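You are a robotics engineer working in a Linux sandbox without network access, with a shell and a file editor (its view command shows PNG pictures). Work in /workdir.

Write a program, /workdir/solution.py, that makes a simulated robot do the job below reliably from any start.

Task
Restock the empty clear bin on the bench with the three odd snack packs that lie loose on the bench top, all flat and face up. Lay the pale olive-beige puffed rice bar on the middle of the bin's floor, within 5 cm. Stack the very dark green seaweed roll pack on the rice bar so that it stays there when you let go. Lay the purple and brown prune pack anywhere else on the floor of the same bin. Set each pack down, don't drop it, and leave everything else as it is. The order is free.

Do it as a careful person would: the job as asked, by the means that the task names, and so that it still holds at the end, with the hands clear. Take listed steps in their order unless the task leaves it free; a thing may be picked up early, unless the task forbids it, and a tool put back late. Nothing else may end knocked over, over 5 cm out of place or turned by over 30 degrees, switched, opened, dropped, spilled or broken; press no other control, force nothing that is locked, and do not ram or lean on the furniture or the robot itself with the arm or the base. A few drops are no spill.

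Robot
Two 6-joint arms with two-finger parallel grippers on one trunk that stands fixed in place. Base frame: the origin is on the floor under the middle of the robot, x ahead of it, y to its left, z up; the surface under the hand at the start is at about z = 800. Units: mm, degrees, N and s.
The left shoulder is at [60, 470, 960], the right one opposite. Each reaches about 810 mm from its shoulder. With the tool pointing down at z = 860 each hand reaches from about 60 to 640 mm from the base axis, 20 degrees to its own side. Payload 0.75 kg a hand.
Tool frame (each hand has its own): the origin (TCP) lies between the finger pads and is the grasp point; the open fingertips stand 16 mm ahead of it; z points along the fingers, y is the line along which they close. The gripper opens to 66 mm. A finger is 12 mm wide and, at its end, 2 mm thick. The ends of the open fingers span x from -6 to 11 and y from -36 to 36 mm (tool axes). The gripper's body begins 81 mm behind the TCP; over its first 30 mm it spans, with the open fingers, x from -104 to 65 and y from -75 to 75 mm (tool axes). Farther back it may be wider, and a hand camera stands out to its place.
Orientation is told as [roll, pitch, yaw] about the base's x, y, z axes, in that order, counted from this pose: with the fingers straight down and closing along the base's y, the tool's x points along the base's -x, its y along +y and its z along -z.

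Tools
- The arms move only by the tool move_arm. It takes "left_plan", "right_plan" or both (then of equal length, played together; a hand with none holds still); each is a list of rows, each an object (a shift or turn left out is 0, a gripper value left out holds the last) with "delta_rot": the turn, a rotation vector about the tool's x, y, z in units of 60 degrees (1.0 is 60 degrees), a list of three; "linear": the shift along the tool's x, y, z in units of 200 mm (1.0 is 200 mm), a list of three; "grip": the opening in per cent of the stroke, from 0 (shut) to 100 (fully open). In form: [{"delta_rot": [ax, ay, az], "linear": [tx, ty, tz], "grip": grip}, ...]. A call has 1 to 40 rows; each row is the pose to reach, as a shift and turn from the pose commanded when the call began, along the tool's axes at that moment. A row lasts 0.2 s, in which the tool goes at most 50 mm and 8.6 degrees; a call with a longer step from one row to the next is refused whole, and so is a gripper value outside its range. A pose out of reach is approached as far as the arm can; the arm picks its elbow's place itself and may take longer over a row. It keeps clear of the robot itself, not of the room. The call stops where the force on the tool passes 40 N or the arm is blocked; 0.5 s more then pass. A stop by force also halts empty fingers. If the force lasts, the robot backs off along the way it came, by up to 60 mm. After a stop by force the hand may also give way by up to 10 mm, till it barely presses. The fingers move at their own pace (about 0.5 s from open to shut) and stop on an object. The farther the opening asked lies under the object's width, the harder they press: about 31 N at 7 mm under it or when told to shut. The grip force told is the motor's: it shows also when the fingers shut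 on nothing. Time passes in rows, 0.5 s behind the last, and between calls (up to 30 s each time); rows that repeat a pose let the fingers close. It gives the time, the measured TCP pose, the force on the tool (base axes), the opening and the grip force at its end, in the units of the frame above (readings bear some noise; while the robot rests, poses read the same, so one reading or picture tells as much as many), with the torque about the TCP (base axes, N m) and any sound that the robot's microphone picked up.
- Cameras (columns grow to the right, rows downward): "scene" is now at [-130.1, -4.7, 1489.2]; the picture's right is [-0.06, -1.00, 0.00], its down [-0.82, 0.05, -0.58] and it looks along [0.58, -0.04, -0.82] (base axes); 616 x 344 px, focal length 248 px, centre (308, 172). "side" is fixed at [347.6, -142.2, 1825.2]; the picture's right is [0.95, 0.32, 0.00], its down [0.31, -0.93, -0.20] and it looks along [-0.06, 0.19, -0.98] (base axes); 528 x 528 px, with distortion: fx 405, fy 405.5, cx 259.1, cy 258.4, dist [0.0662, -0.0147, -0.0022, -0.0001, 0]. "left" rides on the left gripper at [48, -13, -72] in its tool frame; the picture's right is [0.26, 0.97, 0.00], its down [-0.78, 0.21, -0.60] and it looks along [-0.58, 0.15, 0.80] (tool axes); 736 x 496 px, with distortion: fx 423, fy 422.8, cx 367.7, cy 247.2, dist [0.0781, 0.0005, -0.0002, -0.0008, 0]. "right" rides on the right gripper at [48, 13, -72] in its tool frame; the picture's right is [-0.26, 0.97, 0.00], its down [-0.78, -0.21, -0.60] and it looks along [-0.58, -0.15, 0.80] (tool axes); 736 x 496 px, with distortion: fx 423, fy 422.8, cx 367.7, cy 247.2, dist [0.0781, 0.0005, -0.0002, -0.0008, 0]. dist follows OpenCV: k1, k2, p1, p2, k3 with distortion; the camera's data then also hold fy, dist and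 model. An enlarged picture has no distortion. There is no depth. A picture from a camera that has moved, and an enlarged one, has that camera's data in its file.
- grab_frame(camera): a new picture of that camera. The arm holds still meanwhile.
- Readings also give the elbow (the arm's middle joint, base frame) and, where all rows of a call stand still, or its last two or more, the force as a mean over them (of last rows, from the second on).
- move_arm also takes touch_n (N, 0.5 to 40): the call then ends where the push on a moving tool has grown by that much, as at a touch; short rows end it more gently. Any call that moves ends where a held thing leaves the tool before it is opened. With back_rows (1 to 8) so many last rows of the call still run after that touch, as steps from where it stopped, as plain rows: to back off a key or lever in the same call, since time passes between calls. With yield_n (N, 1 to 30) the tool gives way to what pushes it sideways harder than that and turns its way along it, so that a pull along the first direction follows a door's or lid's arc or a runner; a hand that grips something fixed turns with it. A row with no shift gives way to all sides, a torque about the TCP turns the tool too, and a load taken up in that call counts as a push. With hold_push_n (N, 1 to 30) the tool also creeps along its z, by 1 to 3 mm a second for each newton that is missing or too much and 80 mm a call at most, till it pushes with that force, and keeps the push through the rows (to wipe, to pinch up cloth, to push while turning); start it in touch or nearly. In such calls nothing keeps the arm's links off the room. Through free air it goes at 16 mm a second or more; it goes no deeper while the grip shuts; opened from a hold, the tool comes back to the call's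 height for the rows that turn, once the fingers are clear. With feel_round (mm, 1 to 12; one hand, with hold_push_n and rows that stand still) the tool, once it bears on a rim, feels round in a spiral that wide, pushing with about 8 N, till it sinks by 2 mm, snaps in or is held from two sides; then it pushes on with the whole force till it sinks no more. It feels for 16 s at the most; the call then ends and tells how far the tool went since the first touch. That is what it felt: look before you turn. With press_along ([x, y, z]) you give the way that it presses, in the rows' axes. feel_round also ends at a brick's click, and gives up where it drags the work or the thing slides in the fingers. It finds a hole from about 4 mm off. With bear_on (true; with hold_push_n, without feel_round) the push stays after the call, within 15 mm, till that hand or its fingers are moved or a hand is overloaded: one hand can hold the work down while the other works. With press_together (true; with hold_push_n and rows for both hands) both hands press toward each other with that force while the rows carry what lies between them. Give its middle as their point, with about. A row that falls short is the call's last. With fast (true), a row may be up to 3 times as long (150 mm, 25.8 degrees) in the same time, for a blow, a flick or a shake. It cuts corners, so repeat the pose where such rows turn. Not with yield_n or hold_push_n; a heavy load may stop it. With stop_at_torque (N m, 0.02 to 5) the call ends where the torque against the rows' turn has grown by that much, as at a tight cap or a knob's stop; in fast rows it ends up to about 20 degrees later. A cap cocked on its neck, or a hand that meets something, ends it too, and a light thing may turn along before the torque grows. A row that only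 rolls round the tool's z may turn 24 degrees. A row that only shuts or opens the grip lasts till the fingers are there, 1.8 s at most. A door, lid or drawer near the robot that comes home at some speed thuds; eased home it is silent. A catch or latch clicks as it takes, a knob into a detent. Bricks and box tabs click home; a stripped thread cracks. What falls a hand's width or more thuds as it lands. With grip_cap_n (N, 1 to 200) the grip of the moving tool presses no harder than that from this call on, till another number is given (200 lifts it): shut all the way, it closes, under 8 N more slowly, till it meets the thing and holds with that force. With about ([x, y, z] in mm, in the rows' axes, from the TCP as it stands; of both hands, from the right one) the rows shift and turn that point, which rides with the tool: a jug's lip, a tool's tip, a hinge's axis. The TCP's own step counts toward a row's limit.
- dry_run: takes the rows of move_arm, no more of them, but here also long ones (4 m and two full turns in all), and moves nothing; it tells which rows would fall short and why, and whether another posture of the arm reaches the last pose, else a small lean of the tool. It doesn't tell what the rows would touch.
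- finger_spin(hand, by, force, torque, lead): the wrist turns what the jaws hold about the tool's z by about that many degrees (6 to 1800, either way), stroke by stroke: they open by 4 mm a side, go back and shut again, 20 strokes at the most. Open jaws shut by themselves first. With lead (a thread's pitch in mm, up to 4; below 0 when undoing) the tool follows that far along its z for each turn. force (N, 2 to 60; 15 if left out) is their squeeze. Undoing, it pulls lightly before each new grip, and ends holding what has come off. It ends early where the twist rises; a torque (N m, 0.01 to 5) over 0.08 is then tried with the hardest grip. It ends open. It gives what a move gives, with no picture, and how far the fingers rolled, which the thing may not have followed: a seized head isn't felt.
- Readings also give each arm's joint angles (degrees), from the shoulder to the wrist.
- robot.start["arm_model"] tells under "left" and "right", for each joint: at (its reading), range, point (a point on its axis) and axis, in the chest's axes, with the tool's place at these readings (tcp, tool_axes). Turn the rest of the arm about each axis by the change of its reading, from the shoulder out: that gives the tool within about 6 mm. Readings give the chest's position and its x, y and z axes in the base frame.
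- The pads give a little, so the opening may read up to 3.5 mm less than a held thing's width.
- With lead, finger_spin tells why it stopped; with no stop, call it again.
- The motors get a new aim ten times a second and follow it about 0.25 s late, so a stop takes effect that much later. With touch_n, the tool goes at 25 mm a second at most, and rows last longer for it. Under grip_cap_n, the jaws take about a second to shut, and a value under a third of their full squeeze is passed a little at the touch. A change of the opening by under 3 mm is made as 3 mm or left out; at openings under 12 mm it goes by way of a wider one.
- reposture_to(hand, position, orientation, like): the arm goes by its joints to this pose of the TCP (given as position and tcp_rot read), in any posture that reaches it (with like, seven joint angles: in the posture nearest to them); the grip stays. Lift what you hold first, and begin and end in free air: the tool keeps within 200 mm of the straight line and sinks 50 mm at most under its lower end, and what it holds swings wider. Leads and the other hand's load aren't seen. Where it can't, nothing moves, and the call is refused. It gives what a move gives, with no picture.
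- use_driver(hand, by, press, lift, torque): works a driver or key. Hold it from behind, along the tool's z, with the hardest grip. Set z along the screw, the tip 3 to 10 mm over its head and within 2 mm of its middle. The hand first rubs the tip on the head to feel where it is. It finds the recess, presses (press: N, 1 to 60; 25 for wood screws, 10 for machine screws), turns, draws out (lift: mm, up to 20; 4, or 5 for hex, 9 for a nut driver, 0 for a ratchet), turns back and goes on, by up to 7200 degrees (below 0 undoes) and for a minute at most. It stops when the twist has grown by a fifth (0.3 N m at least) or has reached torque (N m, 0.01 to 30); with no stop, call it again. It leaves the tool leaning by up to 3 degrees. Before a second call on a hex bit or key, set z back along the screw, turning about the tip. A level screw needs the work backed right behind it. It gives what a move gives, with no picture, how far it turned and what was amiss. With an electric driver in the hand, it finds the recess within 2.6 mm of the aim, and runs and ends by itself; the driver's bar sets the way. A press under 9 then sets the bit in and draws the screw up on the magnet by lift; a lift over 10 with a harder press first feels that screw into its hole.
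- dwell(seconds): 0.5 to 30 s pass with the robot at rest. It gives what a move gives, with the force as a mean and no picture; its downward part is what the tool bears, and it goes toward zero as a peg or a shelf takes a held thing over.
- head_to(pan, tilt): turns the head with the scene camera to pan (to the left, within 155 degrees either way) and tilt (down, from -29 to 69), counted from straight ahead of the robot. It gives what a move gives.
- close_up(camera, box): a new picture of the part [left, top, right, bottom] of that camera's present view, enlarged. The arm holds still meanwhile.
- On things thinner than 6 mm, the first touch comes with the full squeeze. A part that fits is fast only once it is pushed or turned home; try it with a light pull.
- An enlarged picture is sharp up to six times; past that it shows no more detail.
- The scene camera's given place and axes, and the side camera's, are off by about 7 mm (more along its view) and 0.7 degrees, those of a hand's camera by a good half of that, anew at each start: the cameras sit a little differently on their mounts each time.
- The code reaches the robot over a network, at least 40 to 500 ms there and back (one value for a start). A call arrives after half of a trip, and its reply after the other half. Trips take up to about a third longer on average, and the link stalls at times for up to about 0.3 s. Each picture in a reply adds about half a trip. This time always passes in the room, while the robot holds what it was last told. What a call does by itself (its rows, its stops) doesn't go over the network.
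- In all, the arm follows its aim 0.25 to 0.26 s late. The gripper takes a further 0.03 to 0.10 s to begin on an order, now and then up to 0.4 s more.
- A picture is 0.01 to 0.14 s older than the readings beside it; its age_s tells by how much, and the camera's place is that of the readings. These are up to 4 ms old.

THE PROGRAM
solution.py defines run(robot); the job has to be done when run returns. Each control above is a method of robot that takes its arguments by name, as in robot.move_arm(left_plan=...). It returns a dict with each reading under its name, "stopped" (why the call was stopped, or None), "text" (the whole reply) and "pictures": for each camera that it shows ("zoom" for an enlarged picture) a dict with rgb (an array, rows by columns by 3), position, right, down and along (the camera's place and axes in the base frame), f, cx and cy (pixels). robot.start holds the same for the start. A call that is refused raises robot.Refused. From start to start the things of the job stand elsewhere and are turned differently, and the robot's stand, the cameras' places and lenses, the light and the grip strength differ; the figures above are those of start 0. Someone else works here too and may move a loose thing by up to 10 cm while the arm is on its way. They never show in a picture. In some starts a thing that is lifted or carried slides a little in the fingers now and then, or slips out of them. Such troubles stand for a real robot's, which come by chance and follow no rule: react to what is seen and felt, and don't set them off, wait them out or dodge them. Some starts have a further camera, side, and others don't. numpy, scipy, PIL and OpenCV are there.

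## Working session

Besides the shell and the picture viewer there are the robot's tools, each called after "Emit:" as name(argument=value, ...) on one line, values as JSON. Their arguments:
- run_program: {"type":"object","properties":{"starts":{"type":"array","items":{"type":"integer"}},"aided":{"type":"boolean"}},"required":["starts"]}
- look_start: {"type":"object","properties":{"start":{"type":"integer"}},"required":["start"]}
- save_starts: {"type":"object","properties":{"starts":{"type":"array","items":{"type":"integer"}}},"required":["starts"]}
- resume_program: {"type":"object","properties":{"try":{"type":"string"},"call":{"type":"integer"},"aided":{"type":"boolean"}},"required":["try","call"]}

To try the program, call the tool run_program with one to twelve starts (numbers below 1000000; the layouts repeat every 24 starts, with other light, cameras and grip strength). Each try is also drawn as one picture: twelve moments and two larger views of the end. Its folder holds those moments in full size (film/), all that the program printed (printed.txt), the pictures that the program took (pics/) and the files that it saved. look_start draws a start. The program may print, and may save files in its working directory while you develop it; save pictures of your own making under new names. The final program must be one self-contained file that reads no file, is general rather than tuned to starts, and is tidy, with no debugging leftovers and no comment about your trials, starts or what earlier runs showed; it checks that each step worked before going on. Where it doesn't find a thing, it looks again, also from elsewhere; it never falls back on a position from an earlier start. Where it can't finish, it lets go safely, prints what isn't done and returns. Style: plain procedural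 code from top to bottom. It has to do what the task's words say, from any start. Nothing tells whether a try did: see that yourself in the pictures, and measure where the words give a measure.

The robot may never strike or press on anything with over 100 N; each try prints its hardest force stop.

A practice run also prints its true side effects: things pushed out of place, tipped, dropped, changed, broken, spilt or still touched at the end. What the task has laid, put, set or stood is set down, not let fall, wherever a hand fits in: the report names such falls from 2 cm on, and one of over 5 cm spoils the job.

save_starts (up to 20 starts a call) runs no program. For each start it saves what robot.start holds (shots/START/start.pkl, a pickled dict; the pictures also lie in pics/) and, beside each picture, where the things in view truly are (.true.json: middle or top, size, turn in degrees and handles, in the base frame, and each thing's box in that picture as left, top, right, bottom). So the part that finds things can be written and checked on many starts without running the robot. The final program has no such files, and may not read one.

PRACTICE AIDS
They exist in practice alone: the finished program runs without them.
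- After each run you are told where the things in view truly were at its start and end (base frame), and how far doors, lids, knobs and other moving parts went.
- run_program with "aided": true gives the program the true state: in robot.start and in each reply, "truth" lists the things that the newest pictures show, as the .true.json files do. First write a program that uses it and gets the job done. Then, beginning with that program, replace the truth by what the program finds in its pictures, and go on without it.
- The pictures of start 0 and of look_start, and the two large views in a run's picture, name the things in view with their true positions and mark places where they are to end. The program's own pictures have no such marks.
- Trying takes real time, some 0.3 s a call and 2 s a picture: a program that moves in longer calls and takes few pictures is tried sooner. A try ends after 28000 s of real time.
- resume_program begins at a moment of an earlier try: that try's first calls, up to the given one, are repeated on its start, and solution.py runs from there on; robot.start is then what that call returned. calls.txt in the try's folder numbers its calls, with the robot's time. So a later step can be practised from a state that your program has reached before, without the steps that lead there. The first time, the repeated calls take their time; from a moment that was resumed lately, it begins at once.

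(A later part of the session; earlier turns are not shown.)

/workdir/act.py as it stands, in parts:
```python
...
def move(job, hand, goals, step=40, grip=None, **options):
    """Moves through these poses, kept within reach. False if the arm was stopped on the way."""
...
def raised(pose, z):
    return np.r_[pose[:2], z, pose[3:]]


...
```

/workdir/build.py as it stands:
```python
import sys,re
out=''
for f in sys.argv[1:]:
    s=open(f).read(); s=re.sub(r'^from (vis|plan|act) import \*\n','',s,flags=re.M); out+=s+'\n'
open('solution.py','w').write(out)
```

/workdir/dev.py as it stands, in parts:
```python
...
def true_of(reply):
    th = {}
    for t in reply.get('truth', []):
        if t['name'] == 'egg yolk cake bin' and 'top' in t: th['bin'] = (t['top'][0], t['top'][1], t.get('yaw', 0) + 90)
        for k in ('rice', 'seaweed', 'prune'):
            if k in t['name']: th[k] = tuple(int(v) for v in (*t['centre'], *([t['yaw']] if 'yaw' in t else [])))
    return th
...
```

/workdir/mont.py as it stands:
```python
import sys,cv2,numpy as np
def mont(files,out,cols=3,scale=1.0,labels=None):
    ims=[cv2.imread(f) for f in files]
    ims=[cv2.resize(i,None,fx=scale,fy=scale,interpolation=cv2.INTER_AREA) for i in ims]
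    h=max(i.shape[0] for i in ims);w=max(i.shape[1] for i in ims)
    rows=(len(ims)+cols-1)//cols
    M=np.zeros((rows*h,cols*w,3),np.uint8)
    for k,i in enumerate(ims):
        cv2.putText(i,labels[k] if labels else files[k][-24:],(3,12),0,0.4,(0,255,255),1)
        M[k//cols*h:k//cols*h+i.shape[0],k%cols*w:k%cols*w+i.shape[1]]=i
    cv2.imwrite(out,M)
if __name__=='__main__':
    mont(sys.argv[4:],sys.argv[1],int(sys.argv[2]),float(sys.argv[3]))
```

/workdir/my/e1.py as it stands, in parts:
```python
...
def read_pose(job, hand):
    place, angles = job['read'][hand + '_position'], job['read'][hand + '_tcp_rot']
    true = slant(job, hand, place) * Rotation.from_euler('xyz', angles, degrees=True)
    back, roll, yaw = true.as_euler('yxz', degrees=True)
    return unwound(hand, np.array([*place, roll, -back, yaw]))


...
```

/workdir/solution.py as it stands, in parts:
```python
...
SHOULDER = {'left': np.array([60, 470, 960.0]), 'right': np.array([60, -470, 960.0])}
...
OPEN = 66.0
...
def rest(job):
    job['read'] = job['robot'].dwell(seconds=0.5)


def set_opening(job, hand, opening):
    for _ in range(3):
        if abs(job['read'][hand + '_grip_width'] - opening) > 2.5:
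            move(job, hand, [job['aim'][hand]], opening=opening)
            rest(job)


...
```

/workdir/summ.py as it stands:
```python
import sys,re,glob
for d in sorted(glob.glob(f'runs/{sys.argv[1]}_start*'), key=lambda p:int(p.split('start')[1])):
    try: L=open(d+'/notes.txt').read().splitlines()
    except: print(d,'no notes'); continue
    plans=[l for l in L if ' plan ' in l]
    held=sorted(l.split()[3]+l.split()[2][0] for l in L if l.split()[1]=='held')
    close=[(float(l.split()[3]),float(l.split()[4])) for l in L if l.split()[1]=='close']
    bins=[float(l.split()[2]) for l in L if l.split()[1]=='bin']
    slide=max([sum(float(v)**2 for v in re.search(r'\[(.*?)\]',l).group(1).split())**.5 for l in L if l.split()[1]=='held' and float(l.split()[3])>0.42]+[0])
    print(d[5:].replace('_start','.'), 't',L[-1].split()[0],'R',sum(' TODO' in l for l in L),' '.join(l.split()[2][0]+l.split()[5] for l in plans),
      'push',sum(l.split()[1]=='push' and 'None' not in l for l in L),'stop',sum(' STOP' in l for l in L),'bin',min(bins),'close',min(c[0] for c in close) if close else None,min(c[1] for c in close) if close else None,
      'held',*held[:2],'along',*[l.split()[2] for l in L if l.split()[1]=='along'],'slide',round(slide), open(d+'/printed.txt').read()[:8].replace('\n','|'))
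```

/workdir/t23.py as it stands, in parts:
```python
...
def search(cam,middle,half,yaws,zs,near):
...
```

```bash
cd /workdir; python summ.py 018 | cut -c1-190; cut -c1-140 runs/018_start39/notes.txt | awk '$1>190 && $1<470' | grep -v -E " scene | bin |TODO|slant"
```

```text
018.24 t 219 R 5 r0.03 p0.52 p0.54 s0.05 push 0 stop 4 bin 0.93 close 0.33 0.74 held 0.61s 0.61s along slide 8 Done: th
018.26 t 206 R 5 r0.11 p0.1 p0.13 s0.14 push 0 stop 1 bin 0.97 close 0.07 0.04 held 0.63s 0.64s along slide 6 Done: th
018.27 t 280 R 6 r0.02 r0.02 p0.27 p0.13 s0.04 push 1 stop 1 bin 0.88 close 0.22 0.0 held 0.57s 0.58s along slide 3 Done: th
018.31 t 226 R 5 r0.08 p0.27 p0.28 s0.12 push 0 stop 0 bin 0.98 close 0.37 0.76 held 0.18p 0.49p along 0.21 slide 2 Done: th
018.32 t 239 R 5 r0.93 r0.05 p0.09 s0.07 push 1 stop 1 bin 0.89 close 0.36 0.83 held 0.49s 0.54s along slide 6 Done: th
018.33 t 314 R 6 r0.04 r0.03 p0.55 p0.17 s0.03 push 1 stop 0 bin 0.95 close 0.21 0.0 held 0.55s 0.55s along slide 6 Done: th
018.37 t 287 R 6 r0.71 r0.55 p0.18 s0.09 s0.05 push 2 stop 2 bin 0.91 close 0.21 0.0 held 0.52s 0.56s along slide 8 Done: th
018.39 t 1195 R 17 r0.1 r0.13 p0.05 s0.1 s0.1 s0.1 s0.1 s0.1 s0.16 s0.1 s0.11 s0.11 s0.11 s0.08 s0.08 s0.08 s0.08 s0.1 s0.11 s0.11 s0.11 s0.16 s0.16 s0.16 s0.16 s0.16 s0.18 s0.18 s0.18 s0.16
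018.42 t 253 R 5 r0.07 r0.13 p0.13 s0.04 s0.04 push 0 stop 3 bin 0.9 close 0.2 0.24 held 0.30s 0.36s along 0.87 0.96 0.92 0.99 slide 11 Done: th
018.43 t 217 R 5 r0.04 p0.08 s0.03 s0.03 push 0 stop 3 bin 0.91 close 0.35 0.76 held 0.62s 0.64s along slide 5 Done: th
018.44 t 235 R 5 r0.02 p0.61 p1.17 s0.03 push 2 stop 0 bin 0.93 close 0.3 0.76 held 0.27p 0.52p along 0.59 slide 4 Done: th
018.47 t 233 R 5 r0.03 r0.03 p0.34 s0.32 push 0 stop 2 bin 0.91 close 0.17 0.02 held 0.53r 0.61p along slide 7 Done: th
194 packs {'seaweed': ([ 431., -246., 811., 118., 1.]), 'prune': ([ 320., -20., 815., -144., 1.]), 'rice': ([419., 16., 818., -60., 1.])} #3
194 plan seaweed stack risk 0.1 0.12 0.07 ('right', 10, 180) [25. 20.] 10 75
205 close rice 0.56 0.81 0.79 [ 5.7 -4.5 3. -3.8 3.8] #39
217 close rice 0.45 0.91 0.81 [ -3. 6.8 -10.2 1.2 -0. ] #40
217 drift right [14.5 3.1 -4. 5. 0. ]
228 close seaweed 0.56 1.00 0.72 [ 1.8 -0.1 7.4 1. 1. ] #41
231 close seaweed 0.50 1.00 0.74 [-1.1 1.9 -0.7 0.5 -0.3] #42
234 close seaweed 0.46 0.93 0.79 [ 1.5 -1.9 -1.8 0.2 0.3] #43
234 drift right [16.7 2.9 0.9 6.8 0. ]
240 at grasp [ 1.5 1.5 0.5 0.4 -0.1 0.1] [7.6, 6.9, 10.2]
242 shut 37.4 1.9 [ 0.7 0.2 -0.5 0.4 -0. -0.1]
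248 held seaweed 0.78 [0. 0. 2.] 0.7 T(441, -243, 946) inhand [ 8. -2. 10.] est [ 2. -2. 9.] #44
253 STOP right t: 253.2 left_position: [298.9, 468.2, 1071.7] left_tcp_rot: [2.9, -1.4, -0.1] left_ft_force: [0.2, -0.6, -0.3] left_ft_torqu
254 held seaweed 0.73 [1. 0. 2.] 0.9 T(433, -16, 963) inhand [3. 2. 8.] est [ 3. -2. 9.] #45
258 STOP right t: 257.7 left_position: [298.9, 468.2, 1071.7] left_tcp_rot: [2.9, -1.4, -0.1] left_ft_force: [1.3, 0.5, -0.5] left_ft_torque
260 STOP right t: 260.5 left_position: [298.8, 468.2, 1071.8] left_tcp_rot: [2.9, -1.4, -0.1] left_ft_force: [0.8, -0.2, -0.4] left_ft_torqu
262 STOP right t: 261.5 left_position: [298.8, 468.2, 1071.8] left_tcp_rot: [2.9, -1.4, -0.1] left_ft_force: [0.2, -0.6, -0.4] left_ft_torqu
263 packs {'seaweed': ([597., -90., 811., -22., 14.]), 'prune': ([ 320., -20., 815., -145., 1.]), 'rice': ([419., 16., 818., -60., 2.])} #52
263 plan seaweed stack risk 0.1 0.12 0.07 ('right', 10, 180) [25. 23.] 10 75
268 STOP right t: 268.2 left_position: [298.8, 468.2, 1071.8] left_tcp_rot: [2.9, -1.4, -0.1] left_ft_force: [0.8, -0.7, 0.9] left_ft_torque
269 held seaweed 0.76 [0. 0. 4.] 0.2 T(415, -27, 1014) inhand [3. 2. 7.] est [ 2. -2. 11.] #53
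271 STOP right t: 270.9 left_position: [298.8, 468.2, 1071.8] left_tcp_rot: [2.9, -1.4, -0.1] left_ft_force: [0.3, -0.6, -0.8] left_ft_torqu
272 STOP right t: 271.9 left_position: [298.8, 468.2, 1071.8] left_tcp_rot: [2.9, -1.4, -0.1] left_ft_force: [-0.4, 0.0, -0.4] left_ft_torqu
273 STOP right t: 272.9 left_position: [298.8, 468.2, 1071.8] left_tcp_rot: [2.9, -1.4, -0.1] left_ft_force: [0.3, -0.6, -0.2] left_ft_torqu
274 packs {'prune': ([ 320., -20., 815., -145., 1.]), 'rice': ([419., 16., 818., -60., 2.])} #59
274 plan seaweed stack risk 0.1 0.12 0.07 ('right', 10, 180) [25. 23.] 10 75
280 STOP right t: 280.3 left_position: [298.8, 468.2, 1071.9] left_tcp_rot: [2.9, -1.5, -0.1] left_ft_force: [0.8, 0.4, 0.4] left_ft_torque:
282 held seaweed 0.73 [3. 0. 1.] 1.2 T(411, -14, 996) inhand [3. 2. 7.] est [ 5. -2. 9.] #60
283 STOP right t: 283.4 left_position: [298.8, 468.2, 1071.9] left_tcp_rot: [2.9, -1.5, -0.1] left_ft_force: [0.4, -0.3, 0.1] left_ft_torque
284 STOP right t: 284.3 left_position: [298.8, 468.2, 1071.9] left_tcp_rot: [2.9, -1.5, -0.1] left_ft_force: [0.5, 0.7, 0.2] left_ft_torque:
285 STOP right t: 285.3 left_position: [298.8, 468.2, 1071.9] left_tcp_rot: [2.9, -1.5, -0.1] left_ft_force: [0.6, 0.1, -0.1] left_ft_torque
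286 STOP right t: 286.3 left_position: [298.8, 468.2, 1071.9] left_tcp_rot: [2.9, -1.5, -0.1] left_ft_force: [-0.4, 1.1, 0.4] left_ft_torque
288 packs {'prune': ([ 320., -20., 815., -144., 1.]), 'rice': ([419., 16., 818., -60., 2.])} #66
288 plan seaweed stack risk 0.1 0.12 0.07 ('right', 10, 180) [25. 23.] 10 75
301 held seaweed 0.80 [0. 0. 4.] 0.4 T(447, -238, 872) inhand [ 7. -2. 10.] est [ 2. -2. 11.] #67
306 down [0.7 1.9 1.2 0.4 0.3 0. ] [8.1, 7.3, 12.6] T(443, -237, 810)
307 STOP right stopped in row 1 (right hand): the force on the tool passed its limit at 40 N (the readings are from after the stop); the com
318 packs {'seaweed': ([ 428., -242., 811., 117., 3.]), 'prune': ([ 320., -20., 815., -145., 1.]), 'rice': ([419., 16., 818., -60., 1.])} #7
318 plan seaweed stack risk 0.1 0.12 0.07 ('right', 10, 0) [25. 23.] 10 75
328 close rice 0.59 0.93 0.79 [ 5. 0. 1.7 0.2 -0.6] #73
335 STOP right t: 334.6 left_position: [298.7, 468.2, 1072.0] left_tcp_rot: [2.9, -1.5, -0.1] left_ft_force: [0.1, -0.1, -0.6] left_ft_torqu
336 STOP right t: 335.8 left_position: [298.7, 468.2, 1072.0] left_tcp_rot: [2.9, -1.5, -0.1] left_ft_force: [0.0, 0.3, -0.2] left_ft_torque
337 STOP right t: 337.0 left_position: [298.7, 468.2, 1072.0] left_tcp_rot: [2.9, -1.5, -0.1] left_ft_force: [0.6, 0.3, 0.5] left_ft_torque:
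338 STOP right t: 338.1 left_position: [298.7, 468.2, 1072.0] left_tcp_rot: [2.9, -1.5, -0.1] left_ft_force: [0.4, 0.0, 0.3] left_ft_torque:
339 STOP right t: 339.1 left_position: [298.7, 468.2, 1072.0] left_tcp_rot: [2.9, -1.5, -0.1] left_ft_force: [-0.1, -0.4, -0.7] left_ft_torq
340 STOP right t: 340.1 left_position: [298.7, 468.2, 1072.0] left_tcp_rot: [2.9, -1.5, -0.1] left_ft_force: [0.0, -0.4, -0.4] left_ft_torqu
341 STOP right t: 341.1 left_position: [298.7, 468.2, 1072.0] left_tcp_rot: [2.9, -1.5, -0.1] left_ft_force: [0.1, -0.4, 0.2] left_ft_torque
342 STOP right t: 342.0 left_position: [298.7, 468.2, 1072.0] left_tcp_rot: [2.9, -1.5, -0.1] left_ft_force: [0.4, -1.3, -0.2] left_ft_torqu
343 STOP right t: 343.0 left_position: [298.7, 468.2, 1072.0] left_tcp_rot: [2.9, -1.5, -0.1] left_ft_force: [-0.2, 0.8, 0.1] left_ft_torque
344 STOP right t: 344.2 left_position: [298.7, 468.2, 1072.0] left_tcp_rot: [2.9, -1.5, -0.1] left_ft_force: [-0.7, -0.9, 0.0] left_ft_torqu
345 STOP right t: 345.1 left_position: [298.7, 468.2, 1072.0] left_tcp_rot: [2.9, -1.5, -0.1] left_ft_force: [-0.1, 0.4, 0.8] left_ft_torque
346 STOP right t: 346.1 left_position: [298.7, 468.2, 1072.0] left_tcp_rot: [2.9, -1.5, -0.1] left_ft_force: [0.1, -0.4, 0.5] left_ft_torque
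347 STOP right t: 347.1 left_position: [298.7, 468.2, 1072.0] left_tcp_rot: [2.9, -1.5, -0.1] left_ft_force: [0.0, -0.1, 0.0] left_ft_torque
348 packs {'seaweed': ([ 429., -241., 811., 116., 1.]), 'prune': ([ 320., -20., 815., -145., 1.]), 'rice': ([419., 16., 818., -60., 2.])} #7
348 plan seaweed stack risk 0.16 0.17 0.13 ('right', 20, 180) [25. 23.] 20 90
354 STOP right t: 354.4 left_position: [299.0, 468.4, 1072.2] left_tcp_rot: [2.9, -1.5, -0.1] left_ft_force: [0.5, 0.1, 0.2] left_ft_torque:
355 STOP right t: 355.4 left_position: [299.0, 468.4, 1072.2] left_tcp_rot: [2.9, -1.5, -0.1] left_ft_force: [0.4, 0.5, 0.4] left_ft_torque:
356 STOP right t: 356.4 left_position: [299.0, 468.4, 1072.2] left_tcp_rot: [2.9, -1.5, -0.1] left_ft_force: [0.7, -0.2, 0.5] left_ft_torque
358 STOP right t: 357.6 left_position: [299.0, 468.4, 1072.2] left_tcp_rot: [2.9, -1.5, -0.1] left_ft_force: [0.2, 0.4, -0.8] left_ft_torque
359 STOP right t: 358.8 left_position: [299.0, 468.4, 1072.2] left_tcp_rot: [2.9, -1.5, -0.1] left_ft_force: [0.2, -0.1, -0.3] left_ft_torqu
360 STOP right t: 359.9 left_position: [299.0, 468.4, 1072.2] left_tcp_rot: [2.9, -1.5, -0.1] left_ft_force: [-0.4, 0.2, 0.3] left_ft_torque
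361 STOP right t: 361.1 left_position: [299.0, 468.4, 1072.2] left_tcp_rot: [2.9, -1.5, -0.1] left_ft_force: [0.4, 0.4, 0.3] left_ft_torque:
362 STOP right t: 362.1 left_position: [299.0, 468.4, 1072.2] left_tcp_rot: [2.9, -1.5, -0.1] left_ft_force: [-0.4, -0.5, 0.2] left_ft_torqu
365 STOP right t: 364.9 left_position: [299.0, 468.4, 1072.2] left_tcp_rot: [2.9, -1.5, -0.1] left_ft_force: [0.6, -0.4, -0.6] left_ft_torqu
370 packs {'seaweed': ([ 428., -242., 811., 117., 3.]), 'prune': ([ 320., -20., 815., -144., 1.]), 'rice': ([419., 16., 818., -60., 1.])} #8
370 plan seaweed stack risk 0.1 0.12 0.07 ('right', 10, 180) [25. 20.] 10 75
380 close rice 0.59 0.91 0.79 [7.3 2.9 1.3 0.4 0.1] #84
393 close rice 0.45 0.84 0.81 [-7.7 -0. -1.5 -1.5 3.3] #85
393 drift right [14.1 5.8 -4. 3.9 0. ]
405 close seaweed 0.56 1.00 0.72 [ 9.4 -0.2 4.3 1.8 -1.3] #86
409 close seaweed 0.47 0.96 0.74 [-4.9 5.2 5.5 0.1 -0.1] #87
416 close seaweed 0.42 0.75 0.88 [ 4.2 -8.7 -5.7 0.7 1.8] #88
416 drift right [23.3 1. -1.7 6.4 0. ]
422 at grasp [ 1.5 0. 3.7 0.8 0. -0.1] [-5.4, -1.8, 10.4]
424 shut 38.5 1.6 [ 1.4 0.5 -0.7 0.2 -0.1 0. ]
431 held seaweed 0.60 [-2. -1. 8.] 0.8 T(440, -241, 963) inhand [12. -2. 11.] est [ 1. -2. 18.] #89
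436 STOP right t: 435.5 left_position: [299.0, 468.4, 1072.2] left_tcp_rot: [2.9, -1.5, -0.1] left_ft_force: [-0.8, -0.5, 0.9] left_ft_torqu
437 held seaweed 0.60 [-2. -2. 10.] 0.3 T(428, -24, 990) inhand [6. 1. 8.] est [ 1. -3. 20.] #90
440 STOP right t: 440.2 left_position: [299.0, 468.4, 1072.2] left_tcp_rot: [2.9, -1.5, -0.1] left_ft_force: [-0.7, -0.1, 1.0] left_ft_torqu
441 STOP right t: 441.2 left_position: [299.0, 468.4, 1072.2] left_tcp_rot: [2.9, -1.5, -0.1] left_ft_force: [-0.6, 0.3, 0.5] left_ft_torque
442 STOP right t: 442.1 left_position: [299.0, 468.4, 1072.2] left_tcp_rot: [2.9, -1.5, -0.1] left_ft_force: [-0.4, 0.4, 0.1] left_ft_torque
443 packs {'seaweed': ([599., -61., 811., 58., 8.]), 'prune': ([ 320., -20., 815., -145., 1.]), 'rice': ([419., 17., 818., -60., 1.])} #97
443 plan seaweed stack risk 0.11 0.12 0.07 ('right', 10, 180) [25. 23.] 10 90
449 STOP right t: 449.3 left_position: [299.0, 468.4, 1072.2] left_tcp_rot: [2.9, -1.5, -0.1] left_ft_force: [-0.2, 0.0, -0.3] left_ft_torqu
451 held seaweed 0.58 [-2. -2. 10.] 0.4 T(423, -27, 1003) inhand [7. 1. 8.] est [ 1. -3. 20.] #98
452 STOP right t: 452.1 left_position: [299.0, 468.4, 1072.2] left_tcp_rot: [2.9, -1.5, -0.1] left_ft_force: [0.3, -0.8, 0.0] left_ft_torque
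453 STOP right t: 453.1 left_position: [299.0, 468.4, 1072.2] left_tcp_rot: [2.9, -1.5, -0.1] left_ft_force: [0.0, 0.7, -0.6] left_ft_torque
454 STOP right t: 454.1 left_position: [299.0, 468.4, 1072.2] left_tcp_rot: [2.9, -1.5, -0.1] left_ft_force: [0.3, -0.3, 0.0] left_ft_torque
455 packs {'prune': ([ 320., -20., 815., -145., 1.]), 'rice': ([419., 17., 818., -60., 1.])} #103
455 plan seaweed stack risk 0.11 0.12 0.07 ('right', 10, 180) [25. 23.] 10 90
462 STOP right t: 461.7 left_position: [299.0, 468.4, 1072.2] left_tcp_rot: [2.9, -1.5, -0.1] left_ft_force: [-1.2, 0.1, -0.5] left_ft_torqu
463 held seaweed 0.57 [-2. -2. 10.] 0.3 T(418, -29, 988) inhand [9. 2. 9.] est [ 1. -3. 20.] #104
465 STOP right t: 464.6 left_position: [299.0, 468.4, 1072.2] left_tcp_rot: [2.9, -1.5, -0.1] left_ft_force: [0.0, 0.1, -0.9] left_ft_torque
469 packs {'prune': ([ 320., -20., 815., -145., 1.]), 'rice': ([419., 16., 818., -60., 1.])} #108
469 plan seaweed stack risk 0.11 0.12 0.07 ('right', 10, 180) [25. 23.] 10 90
```

```bash
cd /workdir; for s in 24 43 42 32; do echo == $s; grep -h STOP runs/018_start$s/notes.txt | sed -E 's/\(the readings.*measured one//; s/the commanded.*measured one//' | cut -c1-200; done; grep -E "plan|down|drift" runs/018_start24/notes.txt | cut -c1-120
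```

```text
== 24
40 STOP left stopped in row 3 (left hand): the held thing left the tool;  [432. 302. 830. -1. 19. -67.] [0.1, 0.7, 0.3]
85 STOP right stopped in row 1 (right hand): the force on the tool passed its limit at 49 N  [ 307. -292. 823. -1. 40. 73.] [-2.9, -0.2, 2.7]
115 STOP right stopped in row 1 (right hand): the force on the tool passed its limit at 68 N  [ 294. -288. 819. -0. 30. 74.] [-7.5, -3.2, 3.2]
122 STOP right stopped in row 3 (right hand): the held thing left the tool;  [ 292. -287. 842. 2. 29. 74.] [-0.6, 1.6, 0.7]
== 43
78 STOP right stopped in row 1 (right hand): the force on the tool passed its limit at 47 N  [ 247. -378. 816. 1. 20. 74.] [3.2, -4.7, 8.8]
132 STOP right stopped in row 2 (right hand): the force on the tool passed its limit at 40 N  [348. 37. 909. -1. 1. 114.] [-13.9, -26.3, -3.8]
135 STOP right stopped in row 2 (right hand): the force on the tool passed its limit at 40 N  [338. 15. 957. 1. 0. 114.] [-15.1, -29.3, -7.8]
== 42
64 STOP left stopped in row 1 (left hand): the held thing left the tool;  [ 411. 227. 819. -0. 20. -129.] [-4.4, 2.5, -0.7]
128 STOP right stopped in row 1 (right hand): the held thing left the tool;  [ 250. -130. 818. 0. 20. 84.] [2.7, 4.3, 0.0]
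216 STOP right stopped in row 1 (right hand): the force on the tool passed its limit at 40 N  [360. 71. 951. -1. 18. 42.] [4.2, 8.3, 1.9]
== 32
207 STOP right stopped in row 1 (right hand): the force on the tool passed its limit at 40 N  [ 304. -185. 816. 0. 20. 119.] [-0.6, -0.3, 1.5]
6 plan rice middle risk 0.03 0.26 0.02 ('left', 20, 180) [-24. -12.] 20 300
27 drift left [-16.2 -0.7 -2.4 0.1 0. ]
55 down [ 1. -0.7 -0.4 -0.1 0.1 -0. ] [6.3, -11.9, 9.6] T(396, 35, 817)
65 plan prune aside risk 0.52 0.52 0.03 ('right', 40, 180) [72. 12.] 40 0
81 drift right [-8.3 8.8 3.7 -1.6 0. ]
93 plan prune aside risk 0.54 0.54 0.02 ('right', 30, 180) [72. 12.] 40 0
111 drift right [-12. 8.4 0.4 -1.8 0. ]
143 down [ 0.8 0.4 10.3 0.5 0.9 -0. ] [2.9, 6.8, 2.4] T(451, 105, 828)
153 plan seaweed stack risk 0.05 0.07 0.01 ('right', 20, 0) [-20. -8.] 20 345
166 drift right [-14.7 -3.1 -2.4 -4.8 0. ]
183 drift right [-11.8 -7.7 4. -6.2 0. ]
210 down [ 0.4 1.1 6.2 0.8 0.4 -0. ] [9.0, 17.7, 0.7] T(378, 43, 843)
```

```bash
cd /workdir; awk '$1>=78 && $1<=86' runs/018_start24/trace.txt; echo; awk '$1>=108 && $1<=118' runs/018_start24/trace.txt;  awk '$1>=74 && $1<=124' runs/018_start24/notes.txt | grep -E "close|grasp|shut|slant" | cut -c1-130; awk '$2>=110 && $2<=118' runs/018_start24/calls.txt | tr '\n' ';'; echo; awk '$2>=246 && $2<=254' runs/018_start39/calls.txt | tr '\n' ';'; grep slant runs/018_start39/notes.txt | head -12; for s in 43 32; do grep -B3 -A1 "row 1 (right hand): the force" runs/018_start$s/notes.txt | cut -c1-110; done
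```

```text
79 settle 1.5 [ 3. 0.6 0.3 -0.5 0.1 0. ] [-6.2, -3.3, 5.4]
80 settle 1.5 [ 1. -0.1 0.9 -0.1 -0. 0. ] [-8.3, -4.4, 5.2]
81 settle 1.2 [ 2.8 -0.9 0.7 0. -0. 0.3] [-7.4, -4.5, 6.2]
82 settle 1.2 [ 0.5 -0.2 0.4 0.2 0.2 0.1] [-10.3, -1.0, 4.0]
82 settle 1.5 [ 5.1 13.8 -17.2 0.2 0.2 0.1] [-10.3, -1.0, 4.0]
84 settle 1.5 [-0.7 1.5 -2.1 0. 0.2 -0.1] [-13.5, -14.6, 21.3]

108 settle 1.5 [ 4. 0.5 1.8 -0.6 0.3 0. ] [-5.8, -3.5, 3.8]
109 settle 1.5 [ 2.1 -0.1 2.1 -0.2 -0. -0.3] [-8.6, -4.2, 2.6]
110 settle 1.5 [-0.5 0.3 1. 0. 0.2 -0.2] [-4.4, -1.3, 0.7]
111 settle 1.2 [0.2 1.2 0.5 0.1 0.1 0.3] [-1.3, -1.2, 1.8]
112 settle 1.2 [0.3 0.9 0.5 0.1 0. 0.2] [-6.4, -2.7, -0.6]
112 settle 1.5 [ 3.9 11.8 -19.4 0.1 0. 0.2] [-6.4, -2.7, -0.6]
114 settle 1.5 [ 0.2 0.2 -2.4 -0.1 -0. -0.3] [-14.8, -9.5, 11.8]
74 close prune 0.48 0.98 0.78 [-11.5 9.5 5. -1.1 0.5] #18
74 slant right [ 1.2 -1.2 0. ] [ 0.6 -0.6 0. ]
77 close prune 0.40 0.89 0.84 [ 0.8 -1.4 -0.3 -0.7 -1.2] #19
77 slant right [-0.4 -0.2 0. ] [ 0.4 -0.7 0. ]
81 close prune 0.33 0.74 0.96 [ 2.1 -0.7 -0.1 0.2 1.7] #20
102 close prune 0.47 1.00 0.65 [-7.8 -4.6 -0.3 0.1 -0.4] #26
106 close prune 0.45 0.89 0.81 [ 2.5 2.7 -2.7 -0.4 0.7] #27
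106 slant right [ 1.4 -0.5 0. ] [ 1.1 -1. 0. ]
111 close prune 0.38 0.84 0.85 [ 1.7 1.4 -0.2 0.1 -1.3] #28
114 at grasp [ 0.2 1. 2.4 -0.4 0.3 1.2] [-12.4, -17.8, 25.8]
119 shut 36.7 9.8 [-13.6 3.7 -0.9 1.8 -0.1 1.5]
95 110.6 s dwell;96 110.7 s grab_frame;97 111.7 s move_arm;98 113.5 s move_arm;99 114.3 s move_arm;100 115.1 s move_arm;101 116.2 s dwell;102 117.9 s move_arm;
189 247.0 s move_arm;190 248.3 s dwell;191 248.5 s grab_frame;192 253.2 s move_arm;28 slant left [-3.6 -0.7 0. ] [-1.8 -0.3 0. ]
33 slant left [-3.5 1.6 0. ] [-3.6 0.4 0. ]
81 slant left [ 1.7 -0.6 0. ] [-2.7 0.2 0. ]
89 slant left [-1.4 2. 0. ] [-3.4 1.1 0. ]
147 slant right [ 1.8 -2.1 0. ] [ 0.9 -1.1 0. ]
150 slant right [ 1. -0.1 0. ] [ 1.4 -1.1 0. ]
154 slant right [ 0.2 -0.2 0. ] [ 1.5 -1.2 0. ]
228 slant right [ 1. -1.3 0. ] [ 2. -1.8 0. ]
231 slant right [ 0.8 -1.2 0. ] [ 2.4 -2.4 0. ]
234 slant right [-0.8 -1.6 0. ] [ 2. -3.2 0. ]
405 slant right [ 0.9 -1.5 0. ] [ 2.5 -4. 0. ]
409 slant right [-1.5 -0.9 0. ] [ 1.7 -4.4 0. ]
74 slant right [3. 1.9 0. ] [4. 0.2 0. ]
74 drift right [-8. 12.3 -2.6 2.9 0. ]
77 at grasp [ 0.9 -0.1 1.4 -0.4 -0.1 -0.1] [3.9, -4.5, 13.8]
78 STOP right stopped in row 1 (right hand): the force on the tool passed its limit at 47 N (the readings are 
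79 shut 34.2 3.7 [-7.1 1.8 -1.1 1.5 0.1 -0.3]
200 slant right [ 0.6 -0.5 0. ] [2.7 1.7 0. ]
200 drift right [ 6.4 1.8 -2.5 3.6 0. ]
206 at grasp [ 1.8 1.5 1.9 -0.5 0.1 -0.4] [-6.7, -6.9, 8.8]
207 STOP right stopped in row 1 (right hand): the force on the tool passed its limit at 40 N (the readings are
211 shut 36.8 1.3 [-3.6 -1.9 -1.1 0.8 -0.1 0.4]
```

```bash
cd /workdir; for r in 018_start31 018_start44 015_start20 015_start19; do echo == $r; grep -E "prune|grasp|shut|along|push|down" runs/$r/notes.txt | grep -v -E " scene |packs|TODO| close " | awk '$1>60' | head -13 | cut -c1-125; done; cat > my/probe.py <<'E'

def run(robot):
    print(robot.start['text'][:1500])
E
python build.py src.py dev.py my/probe.py
```

```text
== 018_start31
64 plan prune aside risk 0.27 0.27 0.04 ('right', 10, 0) [-60. -0.] 20 75
83 at grasp [-1. 0.1 0.6 -0.1 -0.2 0.3] [-3.7, -2.8, 6.1]
86 shut 34.9 0.0 [ 0.4 0.4 -0.5 0.1 0.1 0. ]
91 held prune 0.18 [7. 3. 2.] 0.2 T(369, -268, 810) inhand [ 25. -0. 153.] est [8. 3. 9.] #21
95 along 0.21 0.58 0.62
100 plan prune aside risk 0.28 0.28 0.05 ('right', 10, 0) [-60. -0.] 20 75
121 at grasp [-0.1 -0.1 -0.4 -0.2 -0. -0.2] [-1.6, 1.1, 5.3]
127 shut 35.2 0.1 [-0.2 -0.1 -0.3 0.3 -0.1 0.2]
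132 held prune 0.85 [-1. 0. 2.] 0.6 T(362, -271, 958) inhand [1. 2. 9.] est [1. 0. 9.] #30
137 held prune 0.50 [1. 1. 2.] 0.4 T(351, 85, 969) inhand [ 1. -1. 8.] est [3. 1. 8.] #31
142 held prune 0.49 [1. 1. 2.] 0.4 T(361, 103, 863) inhand [ 1. -2. 9.] est [3. 1. 8.] #33
146 down [-0.1 0. -1.5 -0. -0.1 -0. ] [-0.4, -1.2, 4.0] T(360, 103, 816)
192 at grasp [ 0.8 0.7 0.2 0.1 -0.4 0.2] [-13.1, 28.6, 2.2]
== 018_start44
67 plan prune aside risk 0.61 0.61 0.48 ('right', 40, 180) [72. 24.] 30 30
67 push ((2.7321420512522208), 'right', 10, 450, 45, -30)
90 at grasp [ 0.8 2.1 5.6 -0.9 -0.5 -0.1] [5.1, 1.2, 3.3]
93 shut 35.5 0.0 [-0.6 0.4 -0.3 -0.2 0.1 0.1]
98 held prune 0.27 [1. 1. 1.] 0.2 T(326, -219, 809) inhand [101. -4. 118.] est [ 6. 3. 12.] #21
102 along 0.59 0.41 0.61
112 plan prune aside risk 1.17 1.17 1.03 ('right', 40, 180) [84. 24.] 30 45
112 push ((2.73225418481465), 'right', 10, 450, 45, -30)
134 at grasp [ 0.1 -1.3 0.2 0. 0.1 -0.4] [4.9, 0.7, 4.4]
137 shut 33.6 0.3 [-0.2 0.3 -1. -0.1 -0. -0.3]
142 held prune 0.55 [-1. -1. 3.] 0.7 T(322, -224, 959) inhand [-3. 4. 8.] est [ 1. -2. 10.] #30
148 held prune 0.52 [-1. -1. 3.] 0.2 T(546, -35, 957) inhand [ 4. -7. 18.] est [ 1. -2. 10.] #31
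153 held prune 0.52 [0. 0. 2.] 1.0 T(547, -31, 850) inhand [ 4. -7. 18.] est [ 1. -1. 9.] #33
== 015_start20
68 down [-0.2 -0.1 -2.1 -0.1 -0.2 -0.2] [-10.8, 13.8, 1.6] T(426, -59, 817)
79 plan prune aside risk 0.41 0.41 0.35 ('right', 40, 180) [72. 24.] 30 45
79 push ((1.4394792344904417), 'right', 10, 450, 45, -30)
114 at grasp [-0.9 -0. -0.1 0.2 -0.2 0. ] [-4.4, -3.2, 4.4]
124 held prune 0.31 like 0.22 [-3. -0. 4.] 0.0 T(324, -222, 809) inhand [102. -3. 118.] est [-1. -0. 15.] #21
135 plan prune aside risk 0.59 0.59 0.53 ('right', 40, 180) [72. 24.] 30 45
135 push ((1.2268931355958501), 'right', 10, 450, 45, -30)
170 at grasp [ 0.2 0.7 0.2 -0.2 -0.3 0.1] [3.7, 1.3, 5.7]
179 held prune 0.19 like 0.21 [13. -3. -7.] 0.1 T(317, -233, 809) inhand [ 87. 6. 129.] est [15. -2. 5.] #30
190 plan prune aside risk 0.1 0.1 0.07 ('right', 30, 180) [72. 24.] 30 45
219 at grasp [ 0.4 1.5 0.3 -0.5 -0.5 0. ] [7.3, 0.5, 9.0]
228 held prune 0.26 like 0.19 [-2. 5. 3.] 0.0 T(309, -236, 809) inhand [ 76. 2. 137.] est [ 0. 7. 14.] #39
239 plan prune aside risk 0.11 0.11 0.07 ('right', 30, 180) [72. 24.] 30 45
== 015_start19
67 plan prune aside risk 0.07 0.07 0.0 ('right', 10, 180) [-72. 0.] 10 135
86 at grasp [-0.8 0.4 -1.4 0. -0.1 0.2] [2.9, 0.8, 7.8]
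94 held prune 0.22 like 0.20 [-13. 2. 3.] 0.0 T(253, -378, 809) inhand [ 15. -6. 161.] est [-11. 1. 13.] #21
101 plan prune aside risk 0.05 0.05 0.0 ('right', 10, 0) [-72. 0.] 10 135
127 at grasp [-2.8 -1.1 -1.4 -0.2 0.6 -0.1] [-5.1, -0.6, 6.5]
134 held prune 0.60 like 0.76 [ 2. -0. 3.] 0.4 T(249, -377, 953) inhand [ 3. -5. 16.] est [ 6. 2. 12.] #30
143 held prune 0.17 like 0.11 [20. -5. 0.] 0.1 T(261, -282, 809) inhand [297. 198. 120.] est [24. -3. 9.] #31
152 plan prune aside risk 0.95 0.95 0.88 ('right', 20, 0) [-72. 0.] 10 135
152 push None
171 at grasp [ 0.6 -0.1 0.2 0. -0.1 -0.1] [0.8, 3.1, 6.7]
178 held prune 0.82 like 0.74 [-1. 0. 4.] 0.7 T(258, -284, 951) inhand [ 3. -7. 18.] est [ 1. -0. 16.] #40
186 held prune 0.69 like 0.71 [ 1. -1. 6.] 0.3 T(319, 42, 963) inhand [ 8. 2. 12.] est [ 3. -1. 17.] #41
191 held prune 0.26 like 0.22 [-5. -3. 4.] 0.0 T(315, 41, 813) inhand [25. 18. 60.] est [-2. -3. 15.] #43
```

Emit:
resume_program(try="018_start39", call=192)

```text
start 39: the program ran to its end; ended at 253 s after 0 calls; force stops 0; side effects: seaweed is still touched; picture: runs/019_start39/film.png
truly, at the start (base frame, mm): puffed rice bar middle [458.0, 184.0, 814.0], turned 79.0 degrees; egg yolk cake bin top [400.0, 0.0, 804.0], turned -90.0 degrees; seaweed roll pack middle [441.0, -241.0, 811.0], turned 117.0 degrees; prune pack middle [280.0, -331.0, 811.0], turned -159.0 degrees; egg yolk cake bin middle [398.0, 0.0, 862.0], turned -90.0 degrees; cracker key middle [621.0, 23.0, 880.0], slid to -0.0 (shut 0.0, open 2.0); bayberry key middle [621.0, 65.0, 880.0], slid to -0.0 (shut 0.0, open 2.0); tare key middle [621.0, -19.0, 880.0], slid to -0.0 (shut 0.0, open 2.0); egg cake key middle [621.0, 107.0, 880.0], slid to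 -0.0 (shut 0.0, open 2.0); print key middle [621.0, -61.0, 880.0], slid to -0.0 (shut 0.0, open 2.0); ginger key middle [621.0, 149.0, 880.0], slid to -0.0 (shut 0.0, open 2.0); wafer key middle [621.0, 191.0, 880.0], slid to -0.0 (shut 0.0, open 2.0); egg cake pack middle [556.0, -288.0, 819.0], turned -93.0 degrees; bayberry sachet middle [565.0, -187.0, 812.0], turned -86.0 degrees; returns tray middle [600.0, -245.0, 815.0], turned -90.0 degrees; bayberry sachet middle [540.0, 338.0, 849.0], turned 173.0 degrees
truly, at the end (base frame, mm): puffed rice bar middle [430.0, 21.0, 816.0]; egg yolk cake bin top [400.0, 0.0, 804.0], turned -90.0 degrees; seaweed roll pack middle [433.0, -17.0, 963.0]; prune pack middle [330.0, -15.0, 813.0]; egg yolk cake bin middle [398.0, 0.0, 862.0], turned -90.0 degrees; tare key middle [621.0, -19.0, 880.0], slid to -0.0 (shut 0.0, open 2.0); cracker key middle [621.0, 23.0, 880.0], slid to -0.0 (shut 0.0, open 2.0); print key middle [621.0, -61.0, 880.0], slid to -0.0 (shut 0.0, open 2.0); bayberry key middle [621.0, 65.0, 880.0], slid to -0.0 (shut 0.0, open 2.0); egg cake key middle [621.0, 107.0, 880.0], slid to -0.0 (shut 0.0, open 2.0); ginger key middle [621.0, 149.0, 880.0], slid to -0.0 (shut 0.0, open 2.0); bayberry sachet middle [565.0, -187.0, 812.0], turned -86.0 degrees; wafer key middle [621.0, 191.0, 880.0], slid to -0.0 (shut 0.0, open 2.0); returns tray middle [600.0, -245.0, 815.0], turned -90.0 degrees; bayberry sachet middle [567.0, 449.0, 880.0], turned 61.0 degrees; egg cake pack middle [556.0, -288.0, 819.0], turned -93.0 degrees
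truly, parts that move: cracker key slides from 0 (shut) to 2 (open) mm: -0 at the start, -0 to -0 on the way, -0 at the end; bayberry key slides from 0 (shut) to 2 (open) mm: -0 at the start, -0 to -0 on the way, -0 at the end; tare key slides from 0 (shut) to 2 (open) mm: -0 at the start, -0 to -0 on the way, -0 at the end; egg cake key slides from 0 (shut) to 2 (open) mm: -0 at the start, -0 to -0 on the way, -0 at the end; print key slides from 0 (shut) to 2 (open) mm: -0 at the start, -0 to -0 on the way, -0 at the end; ginger key slides from 0 (shut) to 2 (open) mm: -0 at the start, -0 to -0 on the way, -0 at the end; wafer key slides from 0 (shut) to 2 (open) mm: -0 at the start, -0 to -0 on the way, -0 at the end; top middle bench drawer slides from 0 (shut) to 400 (open) mm: 0 at the start, 0 to 0 on the way, 0 at the end
t: 253.2
left_position: [299.2, 468.6, 1071.7]
left_tcp_rot: [2.9, -1.4, -0.1]
left_ft_force: [-0.1, 0.7, -0.9]
left_ft_torque: [0.01, -0.04, 0.02]
left_grip_width: 65.9
left_finger_force: 0.1
left_joint angles: [2.8, -23.5, 0.0, 111.2, -2.9, 91.1, 2.6]
left_elbow: [-5.1, 472.9, 1259.0]
right_position: [435.9, -15.7, 974.9]
right_tcp_rot: [-1.6, -6.3, 64.0]
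right_ft_force: [-5.4, -7.2, 0.8]
right_ft_torque: [0.19, -0.22, -0.06]
right_grip_width: 36.7
right_finger_force: 1.0
right_joint angles: [50.4, 56.8, 0.0, 13.9, -0.1, 102.8, -13.6]
right_elbow: [241.2, -251.0, 1074.1]
right hand out of reach, approached as far as the arm can: row 18 (row 18: the arm is stretched; short by 5.0 mm and 3.0 degrees)
right joints allow a turn about the tool's z of: [180.0, -160.0]
chest position: [0.0, -0.1, 960.1]
chest axes: [[1.0, 0.0, 0.0], [0.0, 1.0, 0.0], [0.0, 0.0, 1.0]]
head pan, tilt: [0.1, 53.9]
```

```bash
cd /workdir; cat > gp.py <<'E'
import glob, re, sys, subprocess
def pics_at(run, kinds=('shut',)):
    pics = [p for p in sorted(glob.glob(run + '/pics/*.png')) if re.search(r'(left|right)\.png', p) and '/000_' not in p]
    ev = [l.split() for l in open(run + '/notes.txt') if re.match(r'\d+ (close|shut|held|along) ', l)]
    assert len(ev) == len(pics), (len(ev), len(pics))
    return [(int(e[0]), e[1], p) for e, p in zip(ev, pics)]
if __name__ == '__main__':
    files = []
    for a in sys.argv[3:]:
        run, ts = a.split(':'); L = pics_at('runs/' + run)
        for t in ts.split(','): files.append(min(L, key=lambda x: abs(x[0] - int(t)))[2])
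    subprocess.run(['python', 'mont.py', 'my/a.png', sys.argv[1], sys.argv[2], *files])
E
python gp.py 4 0.5 018_start31:79,86,117,127 018_start44:86,93,130,137 016_start20:108,117,166,178
```

```text
(no output)
```

View /workdir/my/a.png

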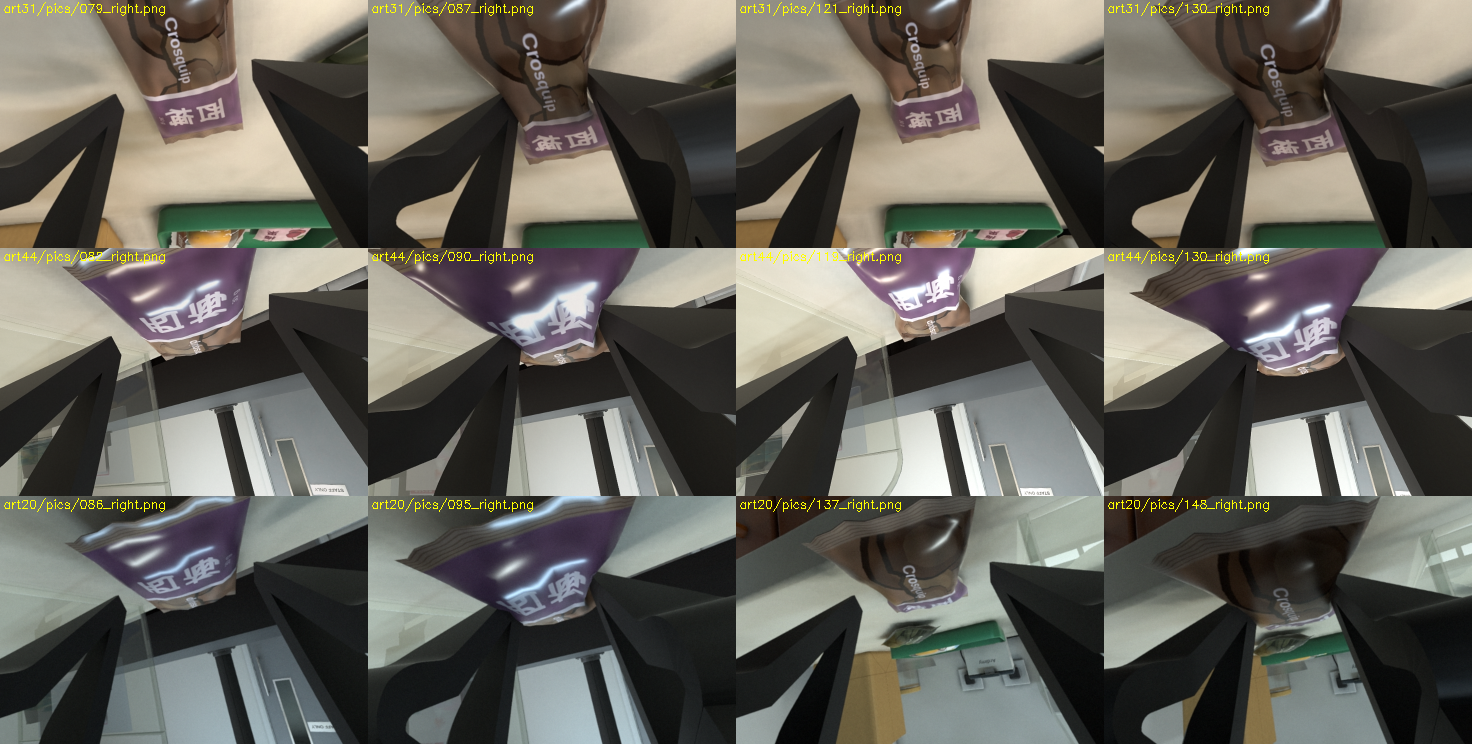

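```bash
cd /workdir; awk '$2>=81 && $2<=92' runs/018_start31/calls.txt | tr '\n' ';'; cat > my/probe.py <<'E'

def run(robot):
    job = {'robot': robot, 'read': robot.start, 'aim': {}, 'slant': dict.fromkeys(SHOULDER, np.zeros(3))}
    hand = 'right'
    job['aim'][hand] = base = read_pose(job, hand)
    ims = []
    def log(tag):
        f = []
        for _ in range(4):
            rest(job); f.append(job['read'][hand + '_finger_force'])
        r = robot.grab_frame(camera=hand)
        ims.append(cv2.resize(r['pictures'][hand]['rgb'][..., ::-1], None, fx=0.5, fy=0.5))
        print(tag, job['read'][hand + '_grip_width'], f, true_of(r).get('prune'), job['read'][hand + '_position'])
    for o in OPENINGS:
        set_opening(job, hand, o); log(o)
        move(job, hand, [raised(base, base[2] + 35)], 12); log('up')
        move(job, hand, [raised(base, base[2] + 150)], 30); log('top')
        move(job, hand, [raised(base, base[2] + 3)], 12)
    set_opening(job, hand, OPEN)
    move(job, hand, [raised(base, base[2] + 60)], 20); log('open')
    ims += [ims[0] * 0] * (-len(ims) % 4)
    cv2.imwrite('m.png', np.vstack([np.hstack(ims[i:i + 4]) for i in range(0, len(ims), 4)]))
OPENINGS = (35, 29, 23)
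E
python build.py src.py dev.py my/probe.py
```

```text
67 81.3 s move_arm;68 83.1 s move_arm;69 84.6 s move_arm;70 85.8 s dwell;71 86.9 s dwell;72 87.0 s grab_frame;73 88.4 s move_arm;74 90.0 s move_arm;75 91.2 s dwell;76 91.3 s grab_frame;
```

Emit:
resume_program(try="018_start31", call=68, aided=true)

```text
start 31: the program ran to its end; ended at 161 s after 68 calls; force stops 0; side effects: none; picture: runs/020_start31/film.png
truly, at the start (base frame, mm): puffed rice bar middle [317.0, 325.0, 814.0], turned -27.0 degrees; egg yolk cake bin top [413.0, 115.0, 804.0], turned -77.0 degrees; seaweed roll pack middle [362.0, -144.0, 811.0], turned 129.0 degrees; prune pack middle [373.0, -266.0, 811.0], turned 14.0 degrees; egg yolk cake bin middle [412.0, 115.0, 862.0], turned -77.0 degrees; bayberry sachet middle [615.0, -137.0, 812.0], turned -86.0 degrees; egg cake pack middle [606.0, -238.0, 819.0], turned -93.0 degrees; print key middle [671.0, -11.0, 880.0], slid to -0.0 (shut 0.0, open 2.0); returns tray middle [650.0, -195.0, 815.0], turned -90.0 degrees; tare key middle [671.0, 31.0, 880.0], slid to -0.0 (shut 0.0, open 2.0); cracker key middle [671.0, 73.0, 880.0], slid to -0.0 (shut 0.0, open 2.0); bayberry key middle [671.0, 115.0, 880.0], slid to -0.0 (shut 0.0, open 2.0); egg cake key middle [671.0, 157.0, 880.0], slid to -0.0 (shut 0.0, open 2.0)
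truly, at the end (base frame, mm): puffed rice bar middle [446.0, 116.0, 816.0]; egg yolk cake bin top [411.0, 115.0, 804.0], turned -77.0 degrees; seaweed roll pack middle [362.0, -144.0, 811.0], turned 129.0 degrees; prune pack middle [356.0, -294.0, 809.0]; egg cake pack middle [606.0, -238.0, 819.0], turned -93.0 degrees; bayberry sachet middle [615.0, -137.0, 812.0], turned -86.0 degrees; returns tray middle [650.0, -195.0, 815.0], turned -90.0 degrees; paper bag middle [640.0, -450.0, 890.0]; soda cracker pack middle [695.0, -240.0, 816.0], turned -88.0 degrees; bayberry sachet middle [617.0, 499.0, 880.0], turned 61.0 degrees; bayberry sachet middle [590.0, 388.0, 849.0], turned 173.0 degrees; bayberry sachet middle [639.0, 516.0, 897.0], turned -92.0 degrees; egg yolk cake bin middle [410.0, 115.0, 862.0], turned -77.0 degrees; bayberry sachet middle [613.0, 484.0, 846.0], turned -149.0 degrees; print key middle [671.0, -11.0, 880.0], slid to -0.0 (shut 0.0, open 2.0); bayberry sachet middle [603.0, 383.0, 825.0], turned -91.0 degrees
truly, parts that move: print key slides from 0 (shut) to 2 (open) mm: -0 at the start, -0 to -0 on the way, -0 at the end; tare key slides from 0 (shut) to 2 (open) mm: -0 at the start, -0 to -0 on the way, -0 at the end; cracker key slides from 0 (shut) to 2 (open) mm: -0 at the start, -0 to -0 on the way, -0 at the end; bayberry key slides from 0 (shut) to 2 (open) mm: -0 at the start, -0 to -0 on the way, -0 at the end; egg cake key slides from 0 (shut) to 2 (open) mm: -0 at the start, -0 to -0 on the way, -0 at the end; top middle bench drawer slides from 0 (shut) to 400 (open) mm: 0 at the start, 0 to 0 on the way, 0 at the end; wafer key slides from 0 (shut) to 2 (open) mm: -0 at the start, -0 to -0 on the way, -0 at the end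; ginger key slides from 0 (shut) to 2 (open) mm: -0 at the start, -0 to -0 on the way, -0 at the end
35 34.9 [0.1, 0.1, 0.1, 0.0] (373, -266, 810) [373.8, -262.8, 818.7]
up 34.9 [0.1, 0.0, 0.0, 0.0] (369, -268, 810) [368.9, -266.2, 842.7]
top 34.9 [0.0, 0.0, 0.1, 0.0] (369, -268, 810) [371.8, -264.4, 956.0]
29 28.5 [0.4, 0.0, 0.1, 0.2] (368, -269, 809) [372.0, -261.8, 823.1]
up 28.5 [0.0, 0.0, 0.0, 0.1] (361, -273, 809) [367.5, -265.3, 842.5]
top 28.5 [0.0, 0.1, 0.1, 0.0] (361, -273, 809) [369.3, -264.8, 960.7]
23 23.0 [0.2, 0.0, 0.1, 0.1] (361, -274, 809) [373.1, -262.5, 824.6]
up 23.0 [0.1, 0.1, 0.0, 0.1] (355, -277, 809) [369.0, -265.6, 842.8]
top 23.0 [0.1, 0.0, 0.0, 0.1] (355, -277, 809) [371.9, -264.8, 956.4]
open 65.9 [0.0, 0.1, 0.0, 0.0] (356, -294, 809) [370.1, -264.9, 867.0]
```

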